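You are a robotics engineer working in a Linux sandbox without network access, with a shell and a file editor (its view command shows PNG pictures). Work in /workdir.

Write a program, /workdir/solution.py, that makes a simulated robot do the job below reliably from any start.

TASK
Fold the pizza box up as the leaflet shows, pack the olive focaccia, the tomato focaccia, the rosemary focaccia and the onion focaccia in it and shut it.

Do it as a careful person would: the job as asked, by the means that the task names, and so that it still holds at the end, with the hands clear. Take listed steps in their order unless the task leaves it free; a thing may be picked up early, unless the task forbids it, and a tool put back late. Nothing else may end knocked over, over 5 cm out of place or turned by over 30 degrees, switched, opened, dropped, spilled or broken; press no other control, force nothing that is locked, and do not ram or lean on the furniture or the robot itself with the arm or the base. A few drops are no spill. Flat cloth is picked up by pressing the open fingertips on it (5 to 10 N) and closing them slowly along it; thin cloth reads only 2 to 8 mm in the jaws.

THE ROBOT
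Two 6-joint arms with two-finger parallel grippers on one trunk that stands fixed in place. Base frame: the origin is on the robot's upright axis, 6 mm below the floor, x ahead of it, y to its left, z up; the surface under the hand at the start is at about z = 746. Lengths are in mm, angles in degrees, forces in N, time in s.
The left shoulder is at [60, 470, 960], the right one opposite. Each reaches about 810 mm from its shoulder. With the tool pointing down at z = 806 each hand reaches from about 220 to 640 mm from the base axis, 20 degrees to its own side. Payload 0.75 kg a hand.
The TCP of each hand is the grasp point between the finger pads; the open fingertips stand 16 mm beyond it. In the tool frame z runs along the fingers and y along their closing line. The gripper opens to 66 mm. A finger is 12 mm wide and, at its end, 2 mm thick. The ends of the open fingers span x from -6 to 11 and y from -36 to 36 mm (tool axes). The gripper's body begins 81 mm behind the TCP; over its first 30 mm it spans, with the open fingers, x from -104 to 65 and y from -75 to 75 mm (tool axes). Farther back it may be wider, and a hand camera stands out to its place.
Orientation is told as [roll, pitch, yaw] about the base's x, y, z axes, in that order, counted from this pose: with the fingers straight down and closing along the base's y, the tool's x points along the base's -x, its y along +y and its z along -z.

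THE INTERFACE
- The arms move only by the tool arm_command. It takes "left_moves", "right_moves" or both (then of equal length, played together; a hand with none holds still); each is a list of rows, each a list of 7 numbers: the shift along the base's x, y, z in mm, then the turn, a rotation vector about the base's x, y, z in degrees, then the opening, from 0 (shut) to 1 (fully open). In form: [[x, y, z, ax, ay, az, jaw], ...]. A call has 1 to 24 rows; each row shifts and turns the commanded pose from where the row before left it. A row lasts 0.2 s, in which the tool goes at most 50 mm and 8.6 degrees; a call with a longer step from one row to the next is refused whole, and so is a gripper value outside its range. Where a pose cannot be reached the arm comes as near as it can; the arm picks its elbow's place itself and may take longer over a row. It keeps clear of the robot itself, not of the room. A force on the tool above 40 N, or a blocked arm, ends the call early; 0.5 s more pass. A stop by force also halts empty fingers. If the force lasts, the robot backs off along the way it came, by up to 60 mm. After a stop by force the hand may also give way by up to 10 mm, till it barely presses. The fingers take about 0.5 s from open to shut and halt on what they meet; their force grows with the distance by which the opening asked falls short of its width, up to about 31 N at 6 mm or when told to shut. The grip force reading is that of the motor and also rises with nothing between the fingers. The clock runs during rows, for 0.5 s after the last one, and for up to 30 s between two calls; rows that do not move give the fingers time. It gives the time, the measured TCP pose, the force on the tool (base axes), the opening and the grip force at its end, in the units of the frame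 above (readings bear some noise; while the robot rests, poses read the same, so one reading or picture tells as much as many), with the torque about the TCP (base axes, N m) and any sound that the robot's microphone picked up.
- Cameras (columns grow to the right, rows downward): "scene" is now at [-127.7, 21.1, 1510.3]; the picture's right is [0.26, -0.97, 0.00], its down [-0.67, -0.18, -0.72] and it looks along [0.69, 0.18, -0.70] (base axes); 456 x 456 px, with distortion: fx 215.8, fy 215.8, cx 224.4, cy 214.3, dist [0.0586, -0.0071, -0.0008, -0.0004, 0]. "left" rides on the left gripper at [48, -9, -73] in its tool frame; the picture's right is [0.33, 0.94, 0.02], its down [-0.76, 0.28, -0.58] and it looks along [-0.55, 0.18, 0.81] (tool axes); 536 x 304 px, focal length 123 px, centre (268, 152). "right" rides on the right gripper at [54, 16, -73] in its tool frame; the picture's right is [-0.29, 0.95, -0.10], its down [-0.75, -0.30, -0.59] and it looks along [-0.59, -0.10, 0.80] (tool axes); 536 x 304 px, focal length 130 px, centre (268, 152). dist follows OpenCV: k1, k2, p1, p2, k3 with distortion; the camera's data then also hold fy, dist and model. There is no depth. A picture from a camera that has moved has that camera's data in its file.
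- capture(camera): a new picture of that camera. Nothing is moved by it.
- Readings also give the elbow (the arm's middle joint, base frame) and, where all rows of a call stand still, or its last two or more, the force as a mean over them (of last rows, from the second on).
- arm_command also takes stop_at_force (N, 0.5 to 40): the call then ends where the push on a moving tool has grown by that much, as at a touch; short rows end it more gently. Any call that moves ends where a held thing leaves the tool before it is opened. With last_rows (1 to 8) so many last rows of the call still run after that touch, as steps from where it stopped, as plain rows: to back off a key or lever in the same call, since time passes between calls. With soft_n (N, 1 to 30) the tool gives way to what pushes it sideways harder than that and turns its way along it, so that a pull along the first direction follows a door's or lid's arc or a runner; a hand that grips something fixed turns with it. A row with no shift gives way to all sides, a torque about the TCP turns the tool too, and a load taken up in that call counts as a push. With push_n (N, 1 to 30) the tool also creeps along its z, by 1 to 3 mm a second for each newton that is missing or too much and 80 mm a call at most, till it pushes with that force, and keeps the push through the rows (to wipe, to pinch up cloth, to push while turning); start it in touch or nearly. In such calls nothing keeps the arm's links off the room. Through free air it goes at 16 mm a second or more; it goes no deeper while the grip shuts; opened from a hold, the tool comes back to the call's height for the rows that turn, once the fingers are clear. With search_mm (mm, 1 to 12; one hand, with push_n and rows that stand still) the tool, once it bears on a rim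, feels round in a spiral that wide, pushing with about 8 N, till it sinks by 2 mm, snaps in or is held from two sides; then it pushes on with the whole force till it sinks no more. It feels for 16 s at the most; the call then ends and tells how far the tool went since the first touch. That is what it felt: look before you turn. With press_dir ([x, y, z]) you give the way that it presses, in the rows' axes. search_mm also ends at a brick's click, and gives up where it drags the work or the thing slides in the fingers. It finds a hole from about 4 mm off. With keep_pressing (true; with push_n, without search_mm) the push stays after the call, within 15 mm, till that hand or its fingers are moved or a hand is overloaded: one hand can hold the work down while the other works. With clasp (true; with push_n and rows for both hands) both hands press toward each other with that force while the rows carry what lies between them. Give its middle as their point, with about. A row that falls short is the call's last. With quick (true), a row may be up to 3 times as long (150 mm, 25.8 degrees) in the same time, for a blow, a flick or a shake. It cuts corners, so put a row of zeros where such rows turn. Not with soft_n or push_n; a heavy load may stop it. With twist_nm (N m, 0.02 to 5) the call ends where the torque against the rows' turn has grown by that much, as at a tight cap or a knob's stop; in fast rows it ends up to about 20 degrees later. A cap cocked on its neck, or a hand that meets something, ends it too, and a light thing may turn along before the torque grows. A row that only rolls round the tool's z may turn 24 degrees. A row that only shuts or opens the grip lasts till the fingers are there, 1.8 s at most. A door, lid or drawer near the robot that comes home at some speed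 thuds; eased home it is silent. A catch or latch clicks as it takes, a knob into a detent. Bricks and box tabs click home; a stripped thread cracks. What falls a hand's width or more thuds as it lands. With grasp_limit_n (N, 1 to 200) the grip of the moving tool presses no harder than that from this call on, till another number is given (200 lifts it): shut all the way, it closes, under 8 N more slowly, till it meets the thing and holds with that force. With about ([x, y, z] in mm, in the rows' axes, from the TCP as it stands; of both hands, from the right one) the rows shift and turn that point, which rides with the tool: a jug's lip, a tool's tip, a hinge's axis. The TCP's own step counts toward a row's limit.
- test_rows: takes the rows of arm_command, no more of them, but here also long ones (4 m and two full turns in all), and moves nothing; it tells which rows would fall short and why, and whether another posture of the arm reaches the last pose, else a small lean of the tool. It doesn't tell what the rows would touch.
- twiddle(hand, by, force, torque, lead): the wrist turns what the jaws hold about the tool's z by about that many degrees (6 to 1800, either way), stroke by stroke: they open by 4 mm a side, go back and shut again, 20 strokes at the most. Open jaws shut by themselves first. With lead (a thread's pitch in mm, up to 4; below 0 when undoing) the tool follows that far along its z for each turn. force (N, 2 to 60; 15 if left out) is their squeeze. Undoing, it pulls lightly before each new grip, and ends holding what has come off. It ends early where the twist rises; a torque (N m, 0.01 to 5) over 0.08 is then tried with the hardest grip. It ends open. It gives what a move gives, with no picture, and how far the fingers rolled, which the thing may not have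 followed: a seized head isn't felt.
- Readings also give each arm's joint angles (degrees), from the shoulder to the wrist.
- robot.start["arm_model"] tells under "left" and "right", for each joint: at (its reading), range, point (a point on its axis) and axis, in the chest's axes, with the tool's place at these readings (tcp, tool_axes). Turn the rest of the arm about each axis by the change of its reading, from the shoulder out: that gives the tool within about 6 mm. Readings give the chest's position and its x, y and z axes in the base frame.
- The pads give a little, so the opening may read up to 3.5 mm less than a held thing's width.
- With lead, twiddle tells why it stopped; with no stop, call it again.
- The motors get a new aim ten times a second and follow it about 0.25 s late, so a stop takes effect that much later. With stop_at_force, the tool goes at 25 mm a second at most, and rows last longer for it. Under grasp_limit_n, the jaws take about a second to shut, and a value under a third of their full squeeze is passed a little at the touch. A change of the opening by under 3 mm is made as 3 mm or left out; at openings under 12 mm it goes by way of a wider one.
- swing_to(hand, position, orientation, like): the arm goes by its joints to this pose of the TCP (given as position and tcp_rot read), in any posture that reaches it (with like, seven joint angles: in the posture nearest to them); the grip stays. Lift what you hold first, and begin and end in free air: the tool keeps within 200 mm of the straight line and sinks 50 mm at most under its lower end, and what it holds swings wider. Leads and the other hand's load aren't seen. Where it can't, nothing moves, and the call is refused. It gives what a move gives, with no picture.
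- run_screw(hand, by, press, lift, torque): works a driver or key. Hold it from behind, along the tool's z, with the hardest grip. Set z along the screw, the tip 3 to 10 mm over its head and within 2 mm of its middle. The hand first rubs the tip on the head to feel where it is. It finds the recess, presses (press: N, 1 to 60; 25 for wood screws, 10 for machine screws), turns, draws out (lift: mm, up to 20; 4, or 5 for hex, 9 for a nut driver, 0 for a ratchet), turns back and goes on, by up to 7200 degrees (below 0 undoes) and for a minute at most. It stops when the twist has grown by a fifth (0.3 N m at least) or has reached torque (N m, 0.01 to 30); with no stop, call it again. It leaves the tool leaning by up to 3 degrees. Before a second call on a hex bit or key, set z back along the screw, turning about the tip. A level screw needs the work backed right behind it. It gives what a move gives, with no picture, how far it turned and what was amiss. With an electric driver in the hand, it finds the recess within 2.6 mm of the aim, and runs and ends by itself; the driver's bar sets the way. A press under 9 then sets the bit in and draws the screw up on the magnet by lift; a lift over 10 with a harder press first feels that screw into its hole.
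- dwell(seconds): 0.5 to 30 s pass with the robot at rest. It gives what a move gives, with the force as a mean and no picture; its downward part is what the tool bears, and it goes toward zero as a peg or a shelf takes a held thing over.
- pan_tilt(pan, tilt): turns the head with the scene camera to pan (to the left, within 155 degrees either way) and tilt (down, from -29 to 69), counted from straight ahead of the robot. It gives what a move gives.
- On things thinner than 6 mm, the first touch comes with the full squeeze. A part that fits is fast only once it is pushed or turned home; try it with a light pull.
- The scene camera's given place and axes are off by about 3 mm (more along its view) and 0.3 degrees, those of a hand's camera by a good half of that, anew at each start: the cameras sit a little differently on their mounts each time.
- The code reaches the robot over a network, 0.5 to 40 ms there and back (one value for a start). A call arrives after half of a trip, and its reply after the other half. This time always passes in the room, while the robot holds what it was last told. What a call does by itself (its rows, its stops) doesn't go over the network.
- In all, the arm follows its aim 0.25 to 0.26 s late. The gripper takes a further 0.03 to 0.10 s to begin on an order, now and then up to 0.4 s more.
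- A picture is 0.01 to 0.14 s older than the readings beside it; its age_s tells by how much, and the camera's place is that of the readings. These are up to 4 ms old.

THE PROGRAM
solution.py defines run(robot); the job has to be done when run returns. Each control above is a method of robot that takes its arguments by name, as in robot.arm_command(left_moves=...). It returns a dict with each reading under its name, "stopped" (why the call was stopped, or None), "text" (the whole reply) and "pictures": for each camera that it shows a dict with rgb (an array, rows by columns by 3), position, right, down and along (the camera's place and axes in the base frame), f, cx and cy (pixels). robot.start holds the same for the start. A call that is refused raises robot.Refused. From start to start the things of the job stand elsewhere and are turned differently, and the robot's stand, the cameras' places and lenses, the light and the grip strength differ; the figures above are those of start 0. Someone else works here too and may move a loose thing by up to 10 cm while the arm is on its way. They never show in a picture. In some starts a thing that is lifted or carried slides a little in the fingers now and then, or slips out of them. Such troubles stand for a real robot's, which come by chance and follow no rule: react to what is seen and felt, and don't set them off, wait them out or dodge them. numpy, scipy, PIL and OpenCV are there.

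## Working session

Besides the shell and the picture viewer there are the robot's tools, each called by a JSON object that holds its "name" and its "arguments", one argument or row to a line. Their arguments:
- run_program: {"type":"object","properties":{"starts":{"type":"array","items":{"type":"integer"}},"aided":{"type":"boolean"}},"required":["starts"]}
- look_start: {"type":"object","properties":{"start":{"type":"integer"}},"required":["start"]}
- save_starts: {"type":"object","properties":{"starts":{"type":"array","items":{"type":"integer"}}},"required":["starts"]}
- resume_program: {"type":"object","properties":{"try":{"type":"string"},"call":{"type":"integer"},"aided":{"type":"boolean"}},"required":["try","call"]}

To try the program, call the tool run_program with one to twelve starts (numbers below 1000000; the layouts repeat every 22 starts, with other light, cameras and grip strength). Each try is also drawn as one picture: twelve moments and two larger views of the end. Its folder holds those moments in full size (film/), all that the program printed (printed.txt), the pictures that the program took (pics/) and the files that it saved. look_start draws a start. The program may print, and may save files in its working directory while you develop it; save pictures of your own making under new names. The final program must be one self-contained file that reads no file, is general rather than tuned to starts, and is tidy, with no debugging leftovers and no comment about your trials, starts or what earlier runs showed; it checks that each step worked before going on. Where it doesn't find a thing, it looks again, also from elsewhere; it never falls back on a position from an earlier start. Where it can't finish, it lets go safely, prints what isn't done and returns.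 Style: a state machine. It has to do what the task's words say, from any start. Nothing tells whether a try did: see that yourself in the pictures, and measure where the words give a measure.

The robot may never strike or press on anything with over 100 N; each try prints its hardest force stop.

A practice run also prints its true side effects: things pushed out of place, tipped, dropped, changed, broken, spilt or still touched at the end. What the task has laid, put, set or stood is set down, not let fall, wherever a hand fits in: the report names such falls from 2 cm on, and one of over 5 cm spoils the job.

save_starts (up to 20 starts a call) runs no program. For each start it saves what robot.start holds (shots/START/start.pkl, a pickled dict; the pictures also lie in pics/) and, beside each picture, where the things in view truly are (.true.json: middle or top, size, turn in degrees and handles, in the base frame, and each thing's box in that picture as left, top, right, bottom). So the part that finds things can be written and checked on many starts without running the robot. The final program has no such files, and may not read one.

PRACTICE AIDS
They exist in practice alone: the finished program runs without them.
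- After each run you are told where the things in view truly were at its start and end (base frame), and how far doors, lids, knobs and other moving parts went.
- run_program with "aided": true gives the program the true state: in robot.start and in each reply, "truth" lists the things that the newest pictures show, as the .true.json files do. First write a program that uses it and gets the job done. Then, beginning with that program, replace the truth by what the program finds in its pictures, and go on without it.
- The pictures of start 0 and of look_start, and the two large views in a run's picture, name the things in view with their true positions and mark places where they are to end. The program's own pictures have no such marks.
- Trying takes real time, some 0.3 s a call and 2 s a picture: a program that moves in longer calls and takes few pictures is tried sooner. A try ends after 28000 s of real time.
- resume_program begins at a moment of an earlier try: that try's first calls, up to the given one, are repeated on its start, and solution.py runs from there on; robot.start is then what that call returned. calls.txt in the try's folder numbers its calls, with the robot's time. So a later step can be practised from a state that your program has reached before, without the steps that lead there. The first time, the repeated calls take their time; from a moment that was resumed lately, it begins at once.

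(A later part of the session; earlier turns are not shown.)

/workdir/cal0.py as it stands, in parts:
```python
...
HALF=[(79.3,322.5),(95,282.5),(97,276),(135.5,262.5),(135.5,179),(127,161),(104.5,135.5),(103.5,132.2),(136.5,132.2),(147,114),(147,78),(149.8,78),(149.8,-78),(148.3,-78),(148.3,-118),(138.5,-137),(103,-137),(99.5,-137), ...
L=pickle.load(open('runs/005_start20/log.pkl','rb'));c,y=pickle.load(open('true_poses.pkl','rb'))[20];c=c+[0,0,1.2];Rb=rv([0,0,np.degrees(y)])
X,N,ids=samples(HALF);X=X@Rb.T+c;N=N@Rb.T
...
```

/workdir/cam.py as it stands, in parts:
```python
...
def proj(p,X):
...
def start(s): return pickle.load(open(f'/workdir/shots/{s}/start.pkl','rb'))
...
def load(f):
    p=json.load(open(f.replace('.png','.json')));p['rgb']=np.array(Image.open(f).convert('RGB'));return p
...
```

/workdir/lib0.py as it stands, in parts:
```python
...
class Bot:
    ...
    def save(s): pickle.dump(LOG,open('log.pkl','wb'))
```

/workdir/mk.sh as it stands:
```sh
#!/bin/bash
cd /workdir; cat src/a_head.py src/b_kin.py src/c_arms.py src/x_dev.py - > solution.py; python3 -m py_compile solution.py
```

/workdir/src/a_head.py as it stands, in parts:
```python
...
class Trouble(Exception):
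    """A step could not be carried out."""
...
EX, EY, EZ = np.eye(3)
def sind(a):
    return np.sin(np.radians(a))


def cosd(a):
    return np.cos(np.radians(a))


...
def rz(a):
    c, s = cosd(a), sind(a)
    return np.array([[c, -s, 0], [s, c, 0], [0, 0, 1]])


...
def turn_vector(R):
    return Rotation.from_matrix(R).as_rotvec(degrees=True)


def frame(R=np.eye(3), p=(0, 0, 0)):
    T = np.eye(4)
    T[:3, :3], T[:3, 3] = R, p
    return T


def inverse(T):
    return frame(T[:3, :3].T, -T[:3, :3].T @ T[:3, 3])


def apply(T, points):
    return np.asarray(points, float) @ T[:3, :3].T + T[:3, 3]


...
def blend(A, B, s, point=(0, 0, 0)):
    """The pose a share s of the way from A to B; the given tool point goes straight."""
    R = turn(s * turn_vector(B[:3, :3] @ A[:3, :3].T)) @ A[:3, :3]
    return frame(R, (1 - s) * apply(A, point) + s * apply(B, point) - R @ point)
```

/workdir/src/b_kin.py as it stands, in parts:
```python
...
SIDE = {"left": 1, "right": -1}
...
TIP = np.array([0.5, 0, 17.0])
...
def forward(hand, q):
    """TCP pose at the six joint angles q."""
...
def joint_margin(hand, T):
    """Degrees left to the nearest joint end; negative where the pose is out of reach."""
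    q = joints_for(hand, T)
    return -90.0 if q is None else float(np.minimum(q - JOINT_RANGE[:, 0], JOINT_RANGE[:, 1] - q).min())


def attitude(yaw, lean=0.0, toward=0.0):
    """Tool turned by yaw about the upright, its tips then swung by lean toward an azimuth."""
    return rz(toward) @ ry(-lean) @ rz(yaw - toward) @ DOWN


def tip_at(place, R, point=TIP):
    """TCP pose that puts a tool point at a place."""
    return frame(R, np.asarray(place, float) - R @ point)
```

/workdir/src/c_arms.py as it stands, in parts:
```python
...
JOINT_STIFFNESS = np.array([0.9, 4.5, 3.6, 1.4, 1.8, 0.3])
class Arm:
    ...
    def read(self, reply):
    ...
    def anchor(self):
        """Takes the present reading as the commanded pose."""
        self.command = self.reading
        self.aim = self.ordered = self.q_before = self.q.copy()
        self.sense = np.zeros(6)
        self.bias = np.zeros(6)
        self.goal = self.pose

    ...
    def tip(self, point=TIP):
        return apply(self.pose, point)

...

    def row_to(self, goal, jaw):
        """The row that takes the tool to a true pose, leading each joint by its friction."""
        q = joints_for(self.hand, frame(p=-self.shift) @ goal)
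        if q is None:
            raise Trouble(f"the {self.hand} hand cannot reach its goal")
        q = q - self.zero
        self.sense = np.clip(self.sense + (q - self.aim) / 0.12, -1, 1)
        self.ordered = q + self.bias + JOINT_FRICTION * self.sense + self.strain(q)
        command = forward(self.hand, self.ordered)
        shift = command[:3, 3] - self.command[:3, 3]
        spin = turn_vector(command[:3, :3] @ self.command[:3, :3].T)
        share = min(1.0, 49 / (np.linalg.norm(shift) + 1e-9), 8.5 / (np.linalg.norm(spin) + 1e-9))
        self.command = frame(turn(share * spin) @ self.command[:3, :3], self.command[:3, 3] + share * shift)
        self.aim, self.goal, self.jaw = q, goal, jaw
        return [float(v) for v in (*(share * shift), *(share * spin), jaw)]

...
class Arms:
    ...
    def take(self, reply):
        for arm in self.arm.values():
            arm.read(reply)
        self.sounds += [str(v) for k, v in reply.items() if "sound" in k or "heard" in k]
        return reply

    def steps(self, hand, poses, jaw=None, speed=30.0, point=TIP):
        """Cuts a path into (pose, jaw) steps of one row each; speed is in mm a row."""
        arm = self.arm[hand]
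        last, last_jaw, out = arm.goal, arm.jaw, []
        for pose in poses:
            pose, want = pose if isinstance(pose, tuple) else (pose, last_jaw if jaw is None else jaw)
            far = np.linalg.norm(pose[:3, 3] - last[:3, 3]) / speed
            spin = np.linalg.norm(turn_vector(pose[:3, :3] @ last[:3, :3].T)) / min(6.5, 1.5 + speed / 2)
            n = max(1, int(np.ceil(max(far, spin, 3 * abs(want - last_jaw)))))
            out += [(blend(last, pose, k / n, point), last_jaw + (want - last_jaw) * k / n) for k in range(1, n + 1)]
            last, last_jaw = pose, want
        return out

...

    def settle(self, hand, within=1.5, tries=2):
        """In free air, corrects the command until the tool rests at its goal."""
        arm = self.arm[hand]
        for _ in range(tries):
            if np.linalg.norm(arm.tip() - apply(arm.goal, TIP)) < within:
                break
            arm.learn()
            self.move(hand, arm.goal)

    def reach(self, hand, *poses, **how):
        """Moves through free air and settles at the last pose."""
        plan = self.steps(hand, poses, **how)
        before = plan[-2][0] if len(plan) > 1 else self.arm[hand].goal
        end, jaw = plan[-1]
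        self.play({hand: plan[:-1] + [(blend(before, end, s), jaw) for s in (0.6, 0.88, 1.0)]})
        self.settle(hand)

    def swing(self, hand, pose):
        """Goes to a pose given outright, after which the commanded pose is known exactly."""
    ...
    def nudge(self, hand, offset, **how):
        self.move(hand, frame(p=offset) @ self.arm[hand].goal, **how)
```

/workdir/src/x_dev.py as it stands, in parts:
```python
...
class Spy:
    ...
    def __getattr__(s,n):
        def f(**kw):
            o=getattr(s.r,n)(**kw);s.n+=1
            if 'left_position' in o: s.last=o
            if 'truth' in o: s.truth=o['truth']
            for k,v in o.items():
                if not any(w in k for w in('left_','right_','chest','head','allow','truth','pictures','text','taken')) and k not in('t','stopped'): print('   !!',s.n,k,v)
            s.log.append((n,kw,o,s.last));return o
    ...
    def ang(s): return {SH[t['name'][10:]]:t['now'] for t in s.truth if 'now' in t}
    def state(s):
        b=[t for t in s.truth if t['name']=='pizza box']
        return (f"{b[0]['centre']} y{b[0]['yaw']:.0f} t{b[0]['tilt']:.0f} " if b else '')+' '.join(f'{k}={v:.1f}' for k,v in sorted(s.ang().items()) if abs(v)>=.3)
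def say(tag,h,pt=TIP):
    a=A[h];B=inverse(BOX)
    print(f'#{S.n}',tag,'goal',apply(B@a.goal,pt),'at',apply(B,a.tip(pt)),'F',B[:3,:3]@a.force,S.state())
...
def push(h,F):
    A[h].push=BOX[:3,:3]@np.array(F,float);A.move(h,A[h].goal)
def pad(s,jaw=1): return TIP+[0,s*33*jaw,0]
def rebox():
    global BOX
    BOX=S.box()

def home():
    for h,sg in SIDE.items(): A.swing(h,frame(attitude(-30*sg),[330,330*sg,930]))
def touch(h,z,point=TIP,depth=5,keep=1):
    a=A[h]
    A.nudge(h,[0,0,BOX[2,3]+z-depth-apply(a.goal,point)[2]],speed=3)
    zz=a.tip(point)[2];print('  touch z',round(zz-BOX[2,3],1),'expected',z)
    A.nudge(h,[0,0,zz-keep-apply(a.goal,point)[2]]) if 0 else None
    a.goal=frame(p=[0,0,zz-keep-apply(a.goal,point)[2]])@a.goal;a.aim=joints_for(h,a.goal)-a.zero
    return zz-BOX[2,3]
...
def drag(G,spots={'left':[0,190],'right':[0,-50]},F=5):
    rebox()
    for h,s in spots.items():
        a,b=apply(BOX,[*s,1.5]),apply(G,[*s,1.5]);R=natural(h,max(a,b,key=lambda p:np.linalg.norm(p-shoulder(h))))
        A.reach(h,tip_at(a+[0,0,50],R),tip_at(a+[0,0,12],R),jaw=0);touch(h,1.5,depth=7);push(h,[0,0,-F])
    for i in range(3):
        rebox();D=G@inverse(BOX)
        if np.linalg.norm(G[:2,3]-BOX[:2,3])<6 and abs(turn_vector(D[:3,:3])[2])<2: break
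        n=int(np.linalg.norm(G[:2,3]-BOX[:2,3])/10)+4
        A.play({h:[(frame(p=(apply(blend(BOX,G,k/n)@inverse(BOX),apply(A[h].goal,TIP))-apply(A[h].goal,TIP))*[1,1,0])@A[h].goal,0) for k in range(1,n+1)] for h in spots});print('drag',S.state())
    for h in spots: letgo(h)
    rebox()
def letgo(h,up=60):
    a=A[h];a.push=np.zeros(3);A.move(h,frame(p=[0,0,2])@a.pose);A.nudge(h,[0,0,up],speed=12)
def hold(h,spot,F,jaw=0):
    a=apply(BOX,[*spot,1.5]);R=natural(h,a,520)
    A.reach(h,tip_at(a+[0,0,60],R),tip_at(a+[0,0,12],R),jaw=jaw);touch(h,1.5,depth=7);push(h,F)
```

{"name": "resume_program", "arguments": {
  "try": "023_start20",
  "call": 56,
  "aided": true
}}

```text
start 20: the program ran to its end; ended at 158 s after 44 calls; force stops 0; side effects: focaccia box is still touched; picture: runs/024_start20/film.png
truly, at the start (base frame, mm): pizza box middle [388.0, 48.0, 737.0], turned -1.0 degrees; olive focaccia middle [294.0, -323.0, 758.0], turned -96.0 degrees; pizza box inside top [388.0, 49.0, 738.0], turned -1.0 degrees; tomato focaccia middle [346.0, -236.0, 758.0], turned -102.0 degrees; rosemary focaccia middle [368.0, -342.0, 758.0], turned 90.0 degrees; onion focaccia middle [452.0, -270.0, 758.0], turned -172.0 degrees; pizza box front wall middle [386.0, -58.0, 737.0], turned to -0.0 degrees (shut 90.0, open 0.0); pizza box wall top middle [385.0, -86.0, 737.0], turned to -0.0 degrees (shut 90.0, open 0.0); pizza box left side middle [262.0, 50.0, 737.0], turned to 0.0 degrees (shut 90.0, open 0.0); pizza box left front ear middle [260.0, -57.0, 737.0], turned to -0.0 degrees (shut 90.0, open 0.0); pizza box inner wall middle [385.0, -112.0, 737.0], turned to -0.0 degrees (shut 90.0, open 0.0); pizza box back wall middle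 [390.0, 153.0, 737.0], turned to -0.0 degrees (shut 90.0, open 0.0); pizza box right side middle [513.0, 45.0, 737.0], turned to 0.0 degrees (shut 90.0, open 0.0); pizza box right front ear middle [511.0, -62.0, 737.0], turned to -0.0 degrees (shut 90.0, open 0.0); serving board middle [365.0, -292.0, 742.0], turned -119.0 degrees; pizza box left back ear middle [264.0, 155.0, 737.0], turned to 0.0 degrees (shut 90.0, open 0.0)
truly, at the end (base frame, mm): pizza box middle [377.0, 106.0, 737.0], turned 7.0 degrees; olive focaccia middle [294.0, -323.0, 758.0], turned -96.0 degrees; pizza box inside top [377.0, 108.0, 738.0], turned 7.0 degrees; tomato focaccia middle [346.0, -236.0, 758.0], turned -102.0 degrees; rosemary focaccia middle [368.0, -342.0, 758.0], turned 90.0 degrees; onion focaccia middle [452.0, -270.0, 758.0], turned -172.0 degrees; pizza box right side middle [496.0, 120.0, 753.0], turned to 41.2 degrees (shut 90.0, open 0.0); pizza box front wall middle [390.0, 1.0, 737.0], turned to 0.1 degrees (shut 90.0, open 0.0); pizza box wall top middle [393.0, -26.0, 737.0], turned to -0.0 degrees (shut 90.0, open 0.0); pizza box right back ear middle [469.0, 201.0, 773.0], turned to 79.6 degrees (shut 90.0, open 0.0); pizza box right front ear middle [509.0, 13.0, 753.0], turned to 0.0 degrees (shut 90.0, open 0.0); pizza box inner wall middle [396.0, -53.0, 737.0], turned to -0.0 degrees (shut 90.0, open 0.0); pizza box back wall middle [365.0, 211.0, 737.0], turned to 0.0 degrees (shut 90.0, open 0.0); pizza box left side middle [252.0, 91.0, 737.0], turned to 0.0 degrees (shut 90.0, open 0.0); pizza box left front ear middle [265.0, -15.0, 737.0], turned to 0.1 degrees (shut 90.0, open 0.0); pizza box right lid wing middle [467.0, 328.0, 737.0], turned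 to 0.0 degrees (shut 90.0, open 0.0)
truly, parts that move: pizza box front wall turns from 90 (shut) to 0 (open) degrees: -0 at the start, -0 to 0.1 on the way, 0.1 at the end; pizza box wall top turns from 90 (shut) to 0 (open) degrees: -0 at the start, -0 to -0 on the way, -0 at the end; pizza box left side turns from 90 (shut) to 0 (open) degrees: 0 at the start, 0 to 0 on the way, 0 at the end; pizza box left front ear turns from 90 (shut) to 0 (open) degrees: -0 at the start, -0 to 0.1 on the way, 0.1 at the end; pizza box inner wall turns from 90 (shut) to 0 (open) degrees: -0 at the start, -0 to -0 on the way, -0 at the end; pizza box back wall turns from 90 (shut) to 0 (open) degrees: -0 at the start, -0 to -0 on the way, 0 at the end; pizza box right side turns from 90 (shut) to 0 (open) degrees: 0 at the start, 0 to 73.2 on the way, 41.2 at the end; pizza box right front ear turns from 90 (shut) to 0 (open) degrees: -0 at the start, -0 to -0 on the way, 0 at the end
#9 10 goal [129.4  82.   26.2] at [130.3  82.5  26.2] F [ 6.4 -3.3 -1.6] [406.0, 93.0, 737.0] y0 t0 RS=9.6 rbe=89.7
    tq [-0.01, 0.13, 0.0]
#10 20 goal [124.4  82.   30.7] at [125.3  82.1  30.9] F [ 3.7 -2.5  0.5] [406.0, 93.0, 737.0] y0 t0 RS=18.8 rbe=89.9
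    tq [0.02, 0.32, 0.03]
#11 30 goal [118.7  82.   34.2] at [120.2  81.8  34.5] F [ 2.9 -2.5  1.2] [406.0, 93.0, 737.0] y0 t0 RS=27.5 rbe=89.9
    tq [-0.02, 0.24, 0.04]
#12 40 goal [112.5  82.   36.7] at [114.6  81.6  37.5] F [ 1.6 -1.6  1.3] [406.0, 93.0, 737.0] y0 t0 RS=36.4 rbe=90.0
    tq [0.02, 0.27, 0.05]
#13 50 goal [106.  82.  38.] at [107.4  81.2  39.1] F [-0.2 -0.1  4.9] [406.0, 93.0, 737.0] y0 t0 RS=45.8 rbe=90.0
    tq [-0.02, 0.25, 0.03]
[406.0, 93.0, 737.0] y0 t0 RS=17.8 rbe=79.7
CALL 22
#24 held goal [125.  20.  21.] at [135.6  23.1  24.4] F [10.2 -6.2 -0.2] [406.0, 93.0, 737.0] y1 t0 RS=42.7 rbe=79.7
   free 23.8
#27 held goal [110.  20.  30.] at [121.9  24.2  35.3] F [ 8.8 -4.5 -0.1] [405.0, 94.0, 737.0] y1 t0 RS=64.1 rbe=79.7
   free 32.0
#30 held goal [100.  20.  34.] at [109.8  30.2  28.1] F [12.  -7.1 -3.9] [400.0, 96.0, 737.0] y2 t0 RS=71.1 rbe=79.7
   free 38.5
#33 held goal [88. 20. 32.] at [100.5  31.8  29.8] F [12.3 -6.3 -3.3] [391.0, 100.0, 737.0] y4 t0 RS=71.1 rbe=79.6
   free 39.7
#36 held goal [76. 20. 26.] at [93.5 30.  30.1] F [15.1 -8.7 -0.3] [385.0, 102.0, 737.0] y6 t0 RS=73.1 rbe=79.6
   free 41.1
#39 held goal [66. 20. 18.] at [91.  30.5 31. ] F [16.3 -8.9  3.3] [382.0, 104.0, 737.0] y6 t0 RS=72.8 rbe=79.6
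   free 41.2
#42 held goal [60. 20.  8.] at [87.6 32.1 22.1] F [17.3 -8.7  3.9] [377.0, 106.0, 737.0] y7 t0 RS=70.3 rbe=79.6
   free 41.2
[377.0, 106.0, 737.0] y7 t0 RS=41.2 rbe=79.6
```

```bash
cd /workdir && ./mk.sh <<'E'
def trial():
    home()
    A.reach('left',frame(attitude(-90,55,-90),[380,110,900]),jaw=1)
    for yaw,jaw in((0,0),(90,0),(90,1),(180,1),(-60,0)):
        A.reach('right',*([frame(attitude(90),[380,-40,850])] if yaw<0 else []),frame(attitude(yaw),[380,-40,850]),jaw=jaw);S.capture(camera='left')
    A.reach('right',frame(attitude(90,85,90),[380,0,900]),jaw=0);S.capture(camera='left')
    home()
    for h in SIDE:
      for y in (150,50,-50,-200):
        for yaw,lean,tw in((0,0,0),(90,0,0),(90,20,0),(0,45,90),(180,0,0)):
            sg=SIDE[h];R=attitude(-yaw*sg,lean,-tw*sg);T=tip_at([380,y,737],R);C=A[h].command
            if joint_margin(h,T)<0: T=tip_at([300,y,737],R)
            if joint_margin(h,T)<0: continue
            o=S.test_rows(**{h+'_moves':[[*(T[:3,3]-C[:3,3]),*turn_vector(T[:3,:3]@C[:3,:3].T),1]]+[[-10,0,0,0,0,0,1]]*23})
            import re
            m=re.search(r'row (\d+)[^;]{0,50}',o['text']);print(h,y,yaw,lean,apply(T,TIP)[0].round()-10*(int(m[1])-1) if m else None,'body' in o['text'],end=' | ')
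        print()
E
```

```text
(no output)
```

{"name": "run_program", "arguments": {
  "starts": [20],
  "aided": true
}}

```text
start 20: the program crashed; ended at 34 s after 18 calls; force stops 0; side effects: none; picture: runs/025_start20/film.png
truly, at the start (base frame, mm): pizza box middle [388.0, 48.0, 737.0], turned -1.0 degrees; olive focaccia middle [294.0, -323.0, 758.0], turned -96.0 degrees; pizza box inside top [388.0, 49.0, 738.0], turned -1.0 degrees; tomato focaccia middle [346.0, -236.0, 758.0], turned -102.0 degrees; rosemary focaccia middle [368.0, -342.0, 758.0], turned 90.0 degrees; onion focaccia middle [452.0, -270.0, 758.0], turned -172.0 degrees; pizza box front wall middle [386.0, -58.0, 737.0], turned to -0.0 degrees (shut 90.0, open 0.0); pizza box wall top middle [385.0, -86.0, 737.0], turned to -0.0 degrees (shut 90.0, open 0.0); pizza box left side middle [262.0, 50.0, 737.0], turned to 0.0 degrees (shut 90.0, open 0.0); pizza box left front ear middle [260.0, -57.0, 737.0], turned to -0.0 degrees (shut 90.0, open 0.0); pizza box inner wall middle [385.0, -112.0, 737.0], turned to -0.0 degrees (shut 90.0, open 0.0); pizza box back wall middle [390.0, 153.0, 737.0], turned to -0.0 degrees (shut 90.0, open 0.0); pizza box right side middle [513.0, 45.0, 737.0], turned to 0.0 degrees (shut 90.0, open 0.0); pizza box right front ear middle [511.0, -62.0, 737.0], turned to -0.0 degrees (shut 90.0, open 0.0); serving board middle [365.0, -292.0, 742.0], turned -119.0 degrees; pizza box left back ear middle [264.0, 155.0, 737.0], turned to 0.0 degrees (shut 90.0, open 0.0)
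truly, at the end (base frame, mm): pizza box middle [388.0, 48.0, 737.0], turned -1.0 degrees; olive focaccia middle [294.0, -323.0, 758.0], turned -96.0 degrees; pizza box inside top [388.0, 49.0, 738.0], turned -1.0 degrees; tomato focaccia middle [346.0, -236.0, 758.0], turned -102.0 degrees; rosemary focaccia middle [368.0, -342.0, 758.0], turned 90.0 degrees; onion focaccia middle [452.0, -270.0, 758.0], turned -172.0 degrees; pizza box front wall middle [386.0, -58.0, 737.0], turned to -0.0 degrees (shut 90.0, open 0.0); pizza box wall top middle [385.0, -86.0, 737.0], turned to -0.0 degrees (shut 90.0, open 0.0); pizza box inner wall middle [385.0, -112.0, 737.0], turned to -0.0 degrees (shut 90.0, open 0.0); pizza box back wall middle [390.0, 153.0, 737.0], turned to -0.0 degrees (shut 90.0, open 0.0); pizza box left front ear middle [260.0, -57.0, 737.0], turned to -0.0 degrees (shut 90.0, open 0.0); pizza box left side middle [262.0, 50.0, 737.0], turned to 0.0 degrees (shut 90.0, open 0.0); pizza box right front ear middle [511.0, -62.0, 737.0], turned to -0.0 degrees (shut 90.0, open 0.0); pizza box left back ear middle [264.0, 155.0, 737.0], turned to 0.0 degrees (shut 90.0, open 0.0); pizza box right side middle [513.0, 45.0, 737.0], turned to 0.0 degrees (shut 90.0, open 0.0); pizza box right back ear middle [515.0, 150.0, 737.0], turned to 0.0 degrees (shut 90.0, open 0.0)
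truly, parts that move: pizza box front wall turns from 90 (shut) to 0 (open) degrees: -0 at the start, -0 to -0 on the way, -0 at the end; pizza box wall top turns from 90 (shut) to 0 (open) degrees: -0 at the start, -0 to -0 on the way, -0 at the end; pizza box left side turns from 90 (shut) to 0 (open) degrees: 0 at the start, 0 to 0 on the way, 0 at the end; pizza box left front ear turns from 90 (shut) to 0 (open) degrees: -0 at the start, -0 to -0 on the way, -0 at the end; pizza box inner wall turns from 90 (shut) to 0 (open) degrees: -0 at the start, -0 to -0 on the way, -0 at the end; pizza box back wall turns from 90 (shut) to 0 (open) degrees: -0 at the start, -0 to -0 on the way, -0 at the end; pizza box right side turns from 90 (shut) to 0 (open) degrees: 0 at the start, 0 to 0 on the way, 0 at the end; pizza box right front ear turns from 90 (shut) to 0 (open) degrees: -0 at the start, -0 to -0 on the way, -0 at the end
   !! 18 right hand out of reach, approached as far as the arm can row 14 (row 14: joint 6 at its end (1 is at the shoulder); short by 11.0 mm and 5.0 degrees)
Traceback (most recent call last):
  File "solution.py", line 345, in run
    try: trial()
         ~~~~~^^
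  File "solution.py", line 401, in trial
    A.reach('right',frame(attitude(90,85,90),[380,0,900]),jaw=0);S.capture(camera='left')
    ~~~~~~~^^^^^^^^^^^^^^^^^^^^^^^^^^^^^^^^^^^^^^^^^^^^^^^^^^^^^
  File "solution.py", line 291, in reach
    self.play({hand: plan[:-1] + [(blend(before, end, s), jaw) for s in (0.6, 0.88, 1.0)]})
    ~~~~~~~~~^^^^^^^^^^^^^^^^^^^^^^^^^^^^^^^^^^^^^^^^^^^^^^^^^^^^^^^^^^^^^^^^^^^^^^^^^^^^^^
  File "solution.py", line 272, in play
    raise Trouble(reply["stopped"] or short[0])
<run_path>.Trouble: right hand out of reach, approached as far as the arm can: row 14 (row 14: joint 6 at its end (1 is at the shoulder); short by 11.0 mm and 5.0 degrees)
```

```bash
cd /workdir && cat > handview.py <<'E'
exec(open('src/a_head.py').read()+open('src/b_kin.py').read())
from cam import *
L=pickle.load(open('runs/025_start20/log.pkl','rb'));ims=[]
print(L[-1][2]['right_joint angles'])
Z={'left':np.array([0.52,0.64,-0.39,-2.88,1.02,0.08]),'right':np.array([0.21,-0.8,0.96,0.22,-1.66,-4.16])}
for l in L:
    if l[0]!='capture': continue
    p=dict(l[2]['pictures']['left']);q={h:np.delete(l[3][h+'_joint angles'],2) for h in SIDE}
    D=forward('left',q['left']+Z['left'])@inverse(forward('left',q['left']));T=inverse(D)@forward('right',q['right']+Z['right'])
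    c=apply(inverse(T),p['position']);ax=0 if abs(c[1])>abs(c[0]) else 1;print(c.round(),ax)
    U,V=np.meshgrid(np.arange(-130,130,.66),np.arange(-230,30,.66));X=np.zeros((U.size,3));X[:,ax]=U.ravel();X[:,2]=V.ravel()
    uv=proj(p,apply(T,X)).astype('f').reshape(*U.shape,2);im=cv2.remap(p['rgb'],uv[...,0],uv[...,1],cv2.INTER_CUBIC);im=(255*(im/255.)**.55).astype('uint8')
    for a in range(-100,101,50):
        for b in range(-200,1,50): cv2.circle(im,(int((a+130)/.66),int((b+230)/.66)),2,(255,0,0),-1)
    ims.append(im)
Image.fromarray(np.hstack(ims[:4])).save('pics/m.png')
E
python3 handview.py
```

```text
[58.9, 25.2, 0.0, 108.7, -118.8, 13.0, 173.8]
[  9. 239. -49.] 0
[-237.   10.  -50.] 1
[-236.    9.  -49.] 1
[  -8. -236.  -49.] 0
[210. 111. -49.] 1
```

View /workdir/pics/m.png

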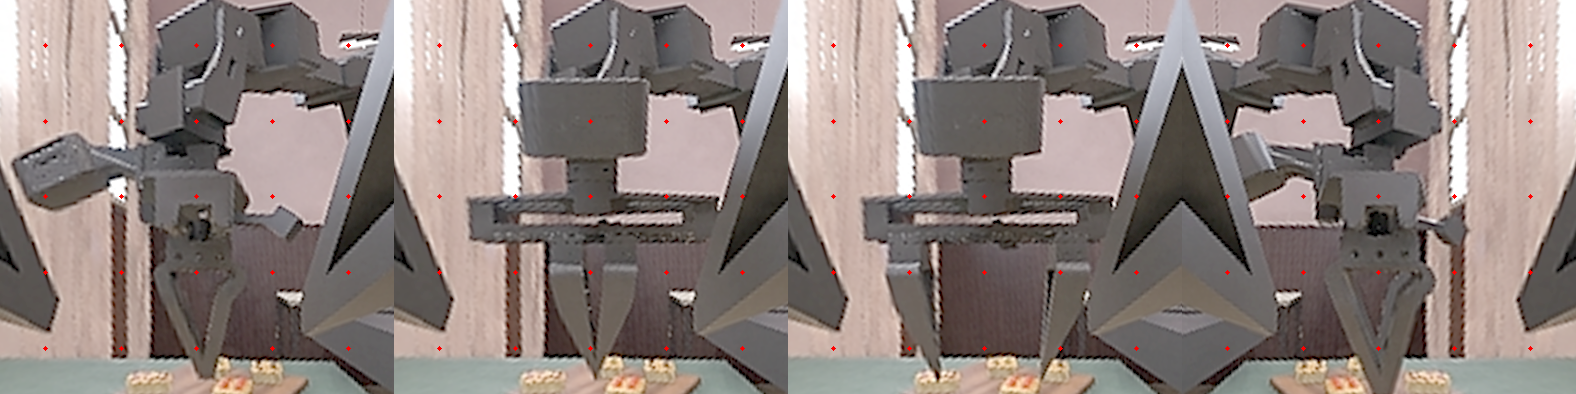

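```bash
cd /workdir && cat > topview.py <<'E'
from cam import *
TP=pickle.load(open('true_poses.pkl','rb'));ims=[];k=4.4
for s in range(22):
    p=start(s)['pictures']['scene'];z=TP[s][0][2]
    X,Y=np.meshgrid(np.arange(800,80,-k),np.arange(660,-500,-k),indexing='ij')
    uv=proj(p,np.c_[X.ravel(),Y.ravel(),0*X.ravel()+z]).astype('f').reshape(*X.shape,2);im=cv2.remap(p['rgb'],uv[...,0],uv[...,1],cv2.INTER_LINEAR)
    px=lambda x,y:(int((660-y)/k),int((800-x)/k))
    cv2.rectangle(im,px(535,472),px(235,-35),(255,0,255),1);cv2.putText(im,str(s),(2,14),0,.5,(255,0,0),2);ims.append(im)
ims+=[ims[0]*0]*2
Image.fromarray(np.vstack([np.hstack(ims[i:i+6]) for i in range(0,24,6)])).save('pics/m.png')
E
python3 topview.py
```

```text
(no output)
```

View /workdir/pics/m.png

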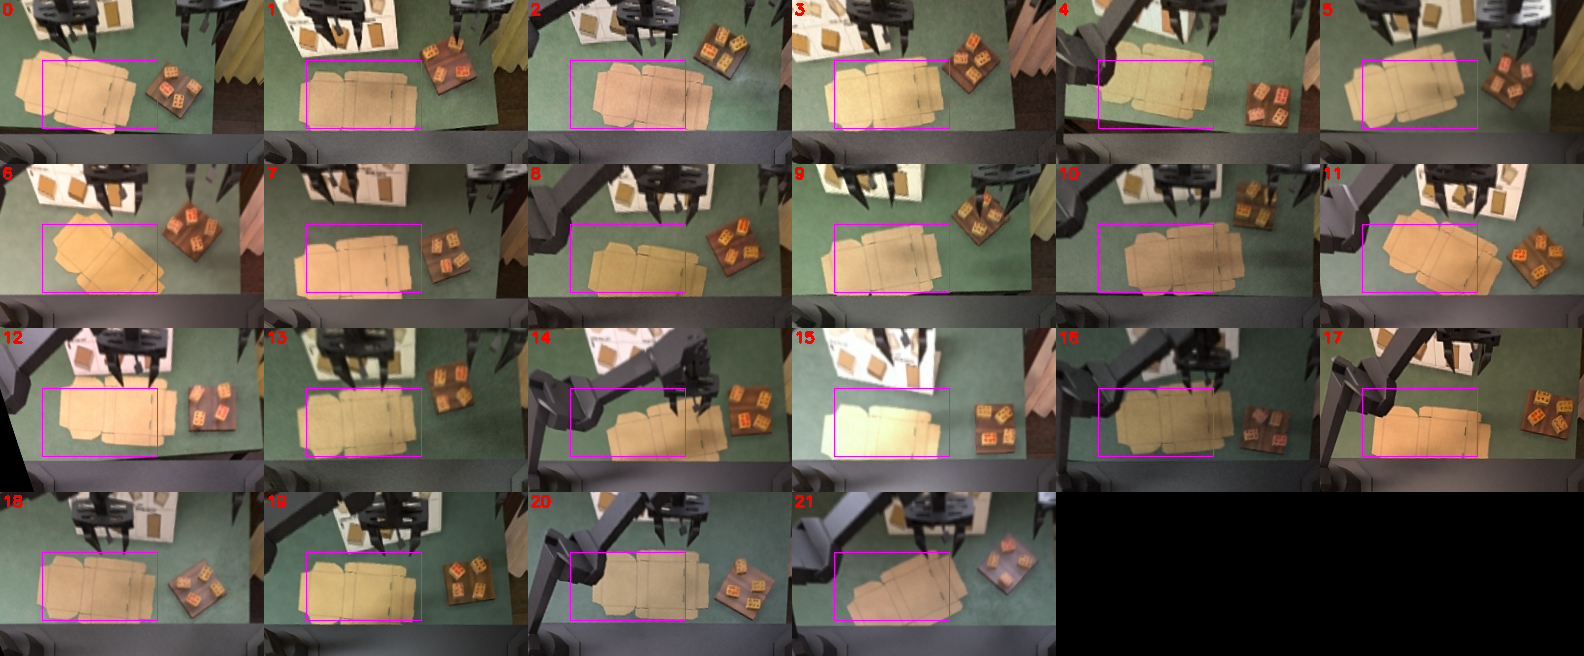

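```bash
cd /workdir && python3 - <<'E'
s=open('src/c_arms.py').read()
a=s.index('    def steps(');b=s.index('    def settle(')
s=s[:a]+'''    def steps(self, hand, poses, jaw=None, push=None, speed=30.0, point=TIP):
        """Cuts a path into one (pose, jaw, push) a row; speed is in mm a row."""
        arm = self.arm[hand]
        jaw = arm.jaw if jaw is None else jaw
        push = arm.push if push is None else np.asarray(push, float)
        last, path = arm.goal, []
        for pose in poses:
            far = np.linalg.norm(pose[:3, 3] - last[:3, 3]) / speed
            spin = np.linalg.norm(turn_vector(pose[:3, :3] @ last[:3, :3].T)) / min(6.5, 1.5 + speed / 2)
            n = max(1, int(np.ceil(max(far, spin))))
            path += [blend(last, pose, k / n, point) for k in range(1, n + 1)]
            last = pose
        least = int(np.ceil(max(1, 3 * abs(jaw - arm.jaw), np.linalg.norm(push - arm.push) / 3)))
        path += [last] * (least - len(path))
        shares = np.arange(1, len(path) + 1) / len(path)
        return [(pose, arm.jaw + s * (jaw - arm.jaw), arm.push + s * (push - arm.push)) for pose, s in zip(path, shares)]

    def play(self, plans, **options):
        """Plays the steps of one or both hands together."""
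        count = max(len(p) for p in plans.values())
        plans = {h: p + p[-1:] * (count - len(p)) for h, p in plans.items()}
        for h, plan in plans.items():
            self.arm[h].q_before = self.arm[h].q
            if min(joint_margin(h, step[0]) for step in plan) < -20:
                raise Trouble(f"a path of the {h} hand is out of reach")
        for i in range(0, count, 24):
            rows = {h + "_moves": [self.arm[h].row_to(*s) for s in p[i:i + 24]] for h, p in plans.items()}
            reply = self.take(self.robot.arm_command(**rows, **options))
            short = [f"{k}: {v}" for k, v in reply.items() if "out of reach" in k]
            if short or reply["stopped"]:
                for h in plans:
                    self.arm[h].anchor()
                raise Trouble(reply["stopped"] or short[0])

    def move(self, hand, *poses, jaw=None, push=None, speed=30.0, point=TIP, **options):
        self.play({hand: self.steps(hand, poses, jaw, push, speed, point)}, **options)

'''+s[b:]
s=s.replace('''        end, jaw = plan[-1]
        self.play({hand: plan[:-1] + [(blend(before, end, s), jaw) for s in (0.6, 0.88, 1.0)]})''','''        end, *rest = plan[-1]
        self.play({hand: plan[:-1] + [(blend(before, end, s), *rest) for s in (0.6, 0.88, 1.0)]})''')
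s=s.replace("def row_to(self, goal, jaw):","def row_to(self, goal, jaw, push):").replace("        q = q - self.zero\n","        q, self.push = q - self.zero, push\n")
s=s.replace("(*(share * shift), *(share * spin), jaw)]","(*(share * shift), *(share * spin), np.clip(jaw, 0, 1))]")
open('src/c_arms.py','w').write(s)
s=open('src/x_dev.py').read()
s=s.replace("A[h].push=BOX[:3,:3]@np.array(F,float);A.move(h,A[h].goal)","A.move(h,push=BOX[:3,:3]@np.array(F,float))")
s=s.replace("a=A[h];a.push=np.zeros(3);A.move(h,frame(p=[0,0,2])@a.pose)","a=A[h];A.move(h,frame(p=[0,0,2])@a.pose,push=[0,0,0])")
s=s.replace("def say(tag,h,pt=TIP):","def V(*v): return BOX[:3,:3]@np.array(v,float)\ndef say(tag,h,pt=TIP):")
open('src/x_dev.py','w').write(s)
E
./mk.sh <<'E'
def trial():
    global BOX
    h='left';A.swing(h,A[h].reading);S.capture(camera='scene');rebox()
    import re
    for y in (300,150,0):
        for yaw,lean,tw in((0,0,0),(-90,0,0),(-90,15,0),(0,45,-90),(0,20,-90)):
            T=tip_at([330,y,737],attitude(yaw,lean,tw));C=A[h].command
            o=S.test_rows(**{h+'_moves':[[*(T[:3,3]-C[:3,3]),*turn_vector(T[:3,:3]@C[:3,:3].T),1]]+[[-8,0,0,0,0,0,1]]*23})
            m=re.search(r'row (\d+)',o['text']);print(y,yaw,lean,330-8*(int(m[1])-1) if m else None,'body' in o['text'],end=' | ')
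        print()
    push('right',[0,0,-10]);push('right',[4,0,-10]);say('hold','right')
    for lean,F,sp in ((8,9,4),(8,13,4),(8,13,2)):
        rebox();pt=pad(-1)
        Q=lambda p:BOX@tip_at(p,attitude(90,lean,180),pt)
        A.reach(h,Q([158,62,70]),jaw=1,push=[0,0,0]);A.reach(h,Q([158,62,6]))
        z=touch(h,0,pt,9)
        A.move(h,Q([148,62,z-1.5]),speed=2,push=V(-2,0,-2));p=apply(inverse(BOX),A[h].tip(pt));x0=p[0]
        A.move(h,Q([x0,p[1],z-1.5]),push=V(-F,0,-3));out=[];say('pushed',h,pt)
        for th in (8,14,20,26,32):
            T=min(5.5,th*.33)
            A.move(h,Q([x0-48.3+48.3*cosd(th),p[1],z+48.3*sind(th)]),speed=sp,push=V(-F*cosd(th)-T*sind(th),0,T*cosd(th)-F*sind(th)));p=apply(inverse(BOX),A[h].tip(pt))
            out.append(f"dz{p[2]-z:.1f} x{p[0]:.1f} y{p[1]:.0f} e{48.3*sind(S.ang()['RS']):.1f} F{A[h].force[0]:.0f},{A[h].force[2]:.0f}")
            if S.ang()['RS']<1: break
        print(lean,F,sp,' | '.join(out),S.state());S.capture(camera=h)
        A.move(h,Q([165,62,30]),push=[0,0,0]);print(S.state())
        if S.ang()['RS']>8: break
E
```

```text
(no output)
```

{"name": "resume_program", "arguments": {
  "try": "021_start20",
  "call": 24,
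  "aided": true
}}

```text
start 20: the program ran to its end; ended at 82 s after 59 calls; force stops 0; side effects: focaccia box is still touched; picture: runs/026_start20/film.png
truly, at the start (base frame, mm): pizza box middle [388.0, 48.0, 737.0], turned -1.0 degrees; olive focaccia middle [294.0, -323.0, 758.0], turned -96.0 degrees; pizza box inside top [388.0, 49.0, 738.0], turned -1.0 degrees; tomato focaccia middle [346.0, -236.0, 758.0], turned -102.0 degrees; rosemary focaccia middle [368.0, -342.0, 758.0], turned 90.0 degrees; onion focaccia middle [452.0, -270.0, 758.0], turned -172.0 degrees; pizza box front wall middle [386.0, -58.0, 737.0], turned to -0.0 degrees (shut 90.0, open 0.0); pizza box wall top middle [385.0, -86.0, 737.0], turned to -0.0 degrees (shut 90.0, open 0.0); pizza box left side middle [262.0, 50.0, 737.0], turned to 0.0 degrees (shut 90.0, open 0.0); pizza box left front ear middle [260.0, -57.0, 737.0], turned to -0.0 degrees (shut 90.0, open 0.0); pizza box inner wall middle [385.0, -112.0, 737.0], turned to -0.0 degrees (shut 90.0, open 0.0); pizza box back wall middle [390.0, 153.0, 737.0], turned to -0.0 degrees (shut 90.0, open 0.0); pizza box right side middle [513.0, 45.0, 737.0], turned to 0.0 degrees (shut 90.0, open 0.0); pizza box right front ear middle [511.0, -62.0, 737.0], turned to -0.0 degrees (shut 90.0, open 0.0); serving board middle [365.0, -292.0, 742.0], turned -119.0 degrees; pizza box left back ear middle [264.0, 155.0, 737.0], turned to 0.0 degrees (shut 90.0, open 0.0)
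truly, at the end (base frame, mm): pizza box middle [398.0, 86.0, 737.0], turned 5.0 degrees; olive focaccia middle [294.0, -323.0, 758.0], turned -96.0 degrees; pizza box inside top [398.0, 88.0, 738.0], turned 5.0 degrees; tomato focaccia middle [346.0, -236.0, 758.0], turned -102.0 degrees; rosemary focaccia middle [368.0, -342.0, 758.0], turned 90.0 degrees; onion focaccia middle [452.0, -270.0, 758.0], turned -172.0 degrees; pizza box front wall middle [408.0, -19.0, 737.0], turned to 0.0 degrees (shut 90.0, open 0.0); pizza box right back ear middle [514.0, 202.0, 739.0], turned to 0.0 degrees (shut 90.0, open 0.0); pizza box right side middle [523.0, 98.0, 739.0], turned to 4.9 degrees (shut 90.0, open 0.0); pizza box wall top middle [410.0, -46.0, 737.0], turned to -0.0 degrees (shut 90.0, open 0.0); pizza box right front ear middle [533.0, -10.0, 739.0], turned to 0.0 degrees (shut 90.0, open 0.0); pizza box inner wall middle [412.0, -73.0, 737.0], turned to -0.0 degrees (shut 90.0, open 0.0); pizza box back wall middle [389.0, 192.0, 737.0], turned to 0.0 degrees (shut 90.0, open 0.0); pizza box right lid wing middle [495.0, 305.0, 737.0], turned to 0.0 degrees (shut 90.0, open 0.0); pizza box left side middle [273.0, 75.0, 737.0], turned to 0.0 degrees (shut 90.0, open 0.0); pizza box left front ear middle [283.0, -32.0, 737.0], turned to 0.0 degrees (shut 90.0, open 0.0)
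truly, parts that move: pizza box front wall turns from 90 (shut) to 0 (open) degrees: -0 at the start, -0 to -0 on the way, 0 at the end; pizza box wall top turns from 90 (shut) to 0 (open) degrees: -0 at the start, -0 to -0 on the way, -0 at the end; pizza box left side turns from 90 (shut) to 0 (open) degrees: 0 at the start, 0 to 0 on the way, 0 at the end; pizza box left front ear turns from 90 (shut) to 0 (open) degrees: -0 at the start, -0 to -0 on the way, 0 at the end; pizza box inner wall turns from 90 (shut) to 0 (open) degrees: -0 at the start, -0 to -0 on the way, -0 at the end; pizza box back wall turns from 90 (shut) to 0 (open) degrees: -0 at the start, -0 to -0 on the way, 0 at the end; pizza box right side turns from 90 (shut) to 0 (open) degrees: 0 at the start, 0 to 22.9 on the way, 4.9 at the end; pizza box right front ear turns from 90 (shut) to 0 (open) degrees: -0 at the start, -0 to -0 on the way, 0 at the end
here)
150 0 45 234 True |    !! 12 left hand would fall short row 13, 14, 15, 16, 17, 18, 19, 20, 21, 22, 23, 24 (row 13: the arm would meet the robot's body; short by 8.0 mm and 0.0 degrees; no clear posture reaches the last pose from here)
150 0 20 234 True | 
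   !! 13 left hand would fall short row 1, 2, 3, 4, 5, 6, 7, 8, 9, 10, 11, 12, 13, 14, 15, 16, 17, 18, 19, 20, 21, 22, 23, 24 (row 1: the arm would meet the other arm; short by 71.0 mm and 8.0 degrees; no clear posture reaches the last pose from here)
0 0 0 330 False |    !! 14 left hand would fall short row 1, 2, 3, 4, 5, 6, 7, 8, 9, 10, 11, 12, 13, 14, 15, 16, 17, 18, 19, 20, 21, 22, 23, 24 (row 1: the arm would meet the other arm; short by 117.0 mm and 22.0 degrees; no clear posture reaches the last pose from here)
0 -90 0 330 False |    !! 15 left hand would fall short row 1, 2, 3, 4, 5, 6, 7, 8, 9, 10, 11, 12, 13, 14, 15, 16, 17, 18, 19, 20, 21, 22, 23, 24 (row 1: the arm would meet the other arm; short by 117.0 mm and 23.0 degrees; no clear posture reaches the last pose from here)
0 -90 15 330 False |    !! 16 left hand would fall short row 13, 14, 15, 16, 17, 18, 19, 20, 21, 22, 23, 24 (row 13: the arm would meet the robot's body; short by 9.0 mm and 0.0 degrees; no clear posture reaches the last pose from here)
0 0 45 234 True |    !! 17 left hand would fall short row 1, 2, 13, 14, 15, 16, 17, 18, 19, 20, 21, 22, 23, 24 (row 1: the arm would meet the other arm; short by 26.0 mm and 3.0 degrees; no clear posture reaches the last pose from here)
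0 0 20 330 False | 
#19 hold goal [ 38.8 -39.1  10. ] at [ 37.2 -41.4   9.7] F [ 0.5  9.6 16.8] [405.0, 93.0, 737.0] y1 t0 
  touch z -5.7 expected 0
#28 pushed goal [151.9  61.9  -7.2] at [150.   60.9  -5.3] F [ 5.2  2.  11.7] [405.0, 92.0, 737.0] y1 t0 
8 9 4 dz1.3 x147.0 y60 e0.6 F12,-2 [405.0, 92.0, 737.0] y1 t0 RS=0.7
[405.0, 92.0, 737.0] y1 t0 RS=0.6
  touch z -5.5 expected 0
#40 pushed goal [149.8  62.1  -7. ] at [146.7  60.2  -5.1] F [6.8 4.9 7.1] [405.0, 92.0, 737.0] y1 t0 RS=0.5
8 13 4 dz1.0 x143.1 y61 e0.8 F14,-3 [403.0, 90.0, 737.0] y2 t0 RS=0.9
[403.0, 90.0, 737.0] y2 t0 
  touch z -5.7 expected 0
#52 pushed goal [148.3  60.2  -7.2] at [147.3  59.3  -5.1] F [10.4  5.1  6.5] [403.0, 90.0, 737.0] y2 t0 RS=0.3
8 13 2 dz3.1 x144.2 y61 e2.5 F17,-3 | dz9.1 x143.1 y61 e8.6 F17,-3 | dz12.5 x140.3 y62 e11.2 F18,-3 | dz15.7 x138.2 y63 e14.6 F17,-2 | dz20.0 x136.2 y63 e18.8 F17,-1 [398.0, 86.0, 737.0] y5 t0 RS=22.9
[398.0, 86.0, 737.0] y5 t0 RS=4.9
```

```bash
cd /workdir && grep -o '[0-9]* -\?[0-9]* [0-9]* [0-9]* True' runs/026*/printed.txt | tr '\n' '|'; python3 - <<'E'
s=open('src/c_arms.py').read()
s=s.replace('''    def row_to(''','''    def stiffness(self):
        """Newtons at the fingertips for each millimetre that they are held off their command."""
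        levers = self.levers(self.q)
        return np.linalg.inv(17.45 * levers.T @ (levers / JOINT_STIFFNESS[:, None]))

    def row_to(''')
s=s.replace('''    def settle(''','''    def follow(self, hand, legs, point=TIP, speed=5.0, most=10.0):
        """Follows legs of (poses, expected load), pushing harder where the tool falls behind."""
        arm, extra = self.arm[hand], np.zeros(3)
        for poses, load in legs:
            self.move(hand, *poses, push=load + extra, speed=speed, point=point)
            extra += 0.6 * arm.stiffness() @ (apply(arm.goal, point) - arm.tip(point))
            extra *= min(1.0, most / (np.linalg.norm(extra) + 1e-9))
            yield extra

    def settle(''')
open('src/c_arms.py','w').write(s)
s=open('src/x_dev.py').read()
s=s.replace("@A[h].goal,0) for k","@A[h].goal,0,A[h].push) for k").replace("print('   !!',s.n,k,v)","print('   !!',s.n,k,v) if n!='test_rows' else 0").replace(";print('  touch z',round(zz-BOX[2,3],1),'expected',z)","")
open('src/x_dev.py','w').write(s)
E
cat > src/y_steps.py <<'E'
Z3=np.zeros(3)
def pry(h,Q,pt,n,hinge,L,N,T,top,key):
    n=np.array(n,float);hinge=np.array(hinge,float)
    at=lambda u,v:Q(hinge+u*n+v*EZ)
    A.reach(h,at(L+9,65),jaw=1,push=Z3);A.reach(h,at(L+9,7))
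    z=touch(h,0,pt,9)
    A.move(h,at(L-2,z-1),speed=2,push=V(*(-3*n-EZ)));p=apply(inverse(BOX),A[h].tip(pt));hinge=p-L*n
    A.move(h,at(L,-1),push=V(*(-N*n)));lead=2;out=[]
    for th in np.linspace(0,top,6)[1:]:
        t=T*min(1,th/15);d=n*cosd(th)+EZ*sind(th);m=EZ*cosd(th)-n*sind(th)
        A.move(h,Q(hinge+L*d+lead*m),speed=3,push=V(*(-N*d+t*m)));p=apply(inverse(BOX),A[h].tip(pt))-hinge
        lead=np.clip(lead-.7*p@m,0,10);out.append(f'{p@d-L:.0f},{p@m:.0f}:{S.ang()[key]:.0f}')
        if p@d<L-14: break
    else: S.dwell(seconds=2)
    A.move(h,at(L+12,L*sind(top)*.6),push=Z3,speed=6);print('pry',z.round(1),out,S.state());return z
def side(s,y=55,over=158):
    h='left';pt=pad(-s);key='RS' if s>0 else 'LS';n=s*EX
    Q=lambda p:BOX@tip_at(p,attitude(90,8,90+90*s),pt)
    for i in range(3):
        rebox();z=pry(h,Q,pt,n,[101.5*s,y,0],48.3,13,5.5,40,key)
        if S.ang()[key]>9: break
    else: raise Trouble('pry')
    rebox();at=lambda u,v:Q([s*(101.5+u),y,v+z+1.5])
    def tip(th,L=48.3,r=36):
        if th<82: v=max(2,L*sind(th)-12);return at(L*cosd(th)+1.5*sind(th)-(L*sind(th)-v)*.14,v)
        return at(r*cosd(th)+1.5*sind(th),r*sind(th)-1.5*cosd(th))
    load=lambda th:V(*(6.5*(EZ*cosd(th)-n*sind(th))-np.clip((60-th)/8,0,5)*(n*cosd(th)+EZ*sind(th))))
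    t0=S.ang()[key];A.reach(h,at(56,2));A.move(h,tip(t0),push=V(*(-6*n)),speed=3)
    ths=[t0,30,50,70,90,110,130,145,over,over]
    for th,e in zip(ths[1:],A.follow(h,[([tip((a+b)/2),tip(b)],load(b)) for a,b in zip(ths,ths[1:])],pt)): print(th,apply(inverse(BOX),A[h].tip(pt))-apply(inverse(BOX)@A[h].goal,pt),e,S.state())
    S.dwell(seconds=3);S.capture(camera=h)
    A.move(h,*[tip(t) for t in(140,120,100,82)],at(12,36),push=Z3,speed=6);A.nudge(h,[0,0,40]);print(S.state())
def ear(h,s,e,R,over=160):
    key=('r' if s>0 else 'l')+('b' if e>0 else 'f')+'e';rebox()
    def at(ph,z=30,r=38,off=11):
        d=e*EY*cosd(ph)-s*EX*sind(ph);m=s*EX*cosd(ph)+e*EY*sind(ph)
        return BOX@tip_at(np.array([101.5*s,78*e,z])+r*d+off*m,R)
    A.reach(h,at(-22,75),jaw=0,push=Z3);A.reach(h,at(-22))
    A.move(h,*[at(p) for p in np.linspace(0,over,12)],speed=6);A.settle(h);S.dwell(seconds=3);a=S.state();S.capture(camera=h)
    A.move(h,*[at(p) for p in np.linspace(over,70,6)],at(70,75),speed=10);print(key,a,'->',S.state())
E
sed -i 's#src/x_dev.py -#src/x_dev.py src/y_steps.py -#' mk.sh
./mk.sh <<'E'
def trial():
    global BOX
    home();S.capture(camera='scene');rebox()
    drag(frame(rz(0),[395,110,BOX[2,3]]))
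    hold('right',[10,-45],[0,0,-27]);push('right',[4,0,-27]);say('hold','right')
    side(1);print('CALL',S.n)
    letgo('right',40);rebox();hold('right',[20,-45],[0,0,-27]);push('right',[-4,0,-27]);say('hold','right')
    side(-1);print('CALL',S.n)
    letgo('right',60);rebox();hold('right',[0,-165],[0,0,-20],1)
    ear('left',-1,-1,attitude(30,10,-60));letgo('right',30);rebox();hold('right',[-50,-165],[0,0,-20],1)
    ear('left',1,-1,attitude(30,20,-50));letgo('right',80);S.capture(camera='scene');S.dwell(seconds=.5);print('CALL',S.n)
E
```

```text
300 0 0 234 True|300 -90 0 250 True|300 -90 15 274 True|300 0 45 234 True|300 0 20 234 True|150 0 0 234 True|150 -90 0 250 True|150 -90 15 274 True|150 0 45 234 True|150 0 20 234 True|0 0 45 234 True|
```

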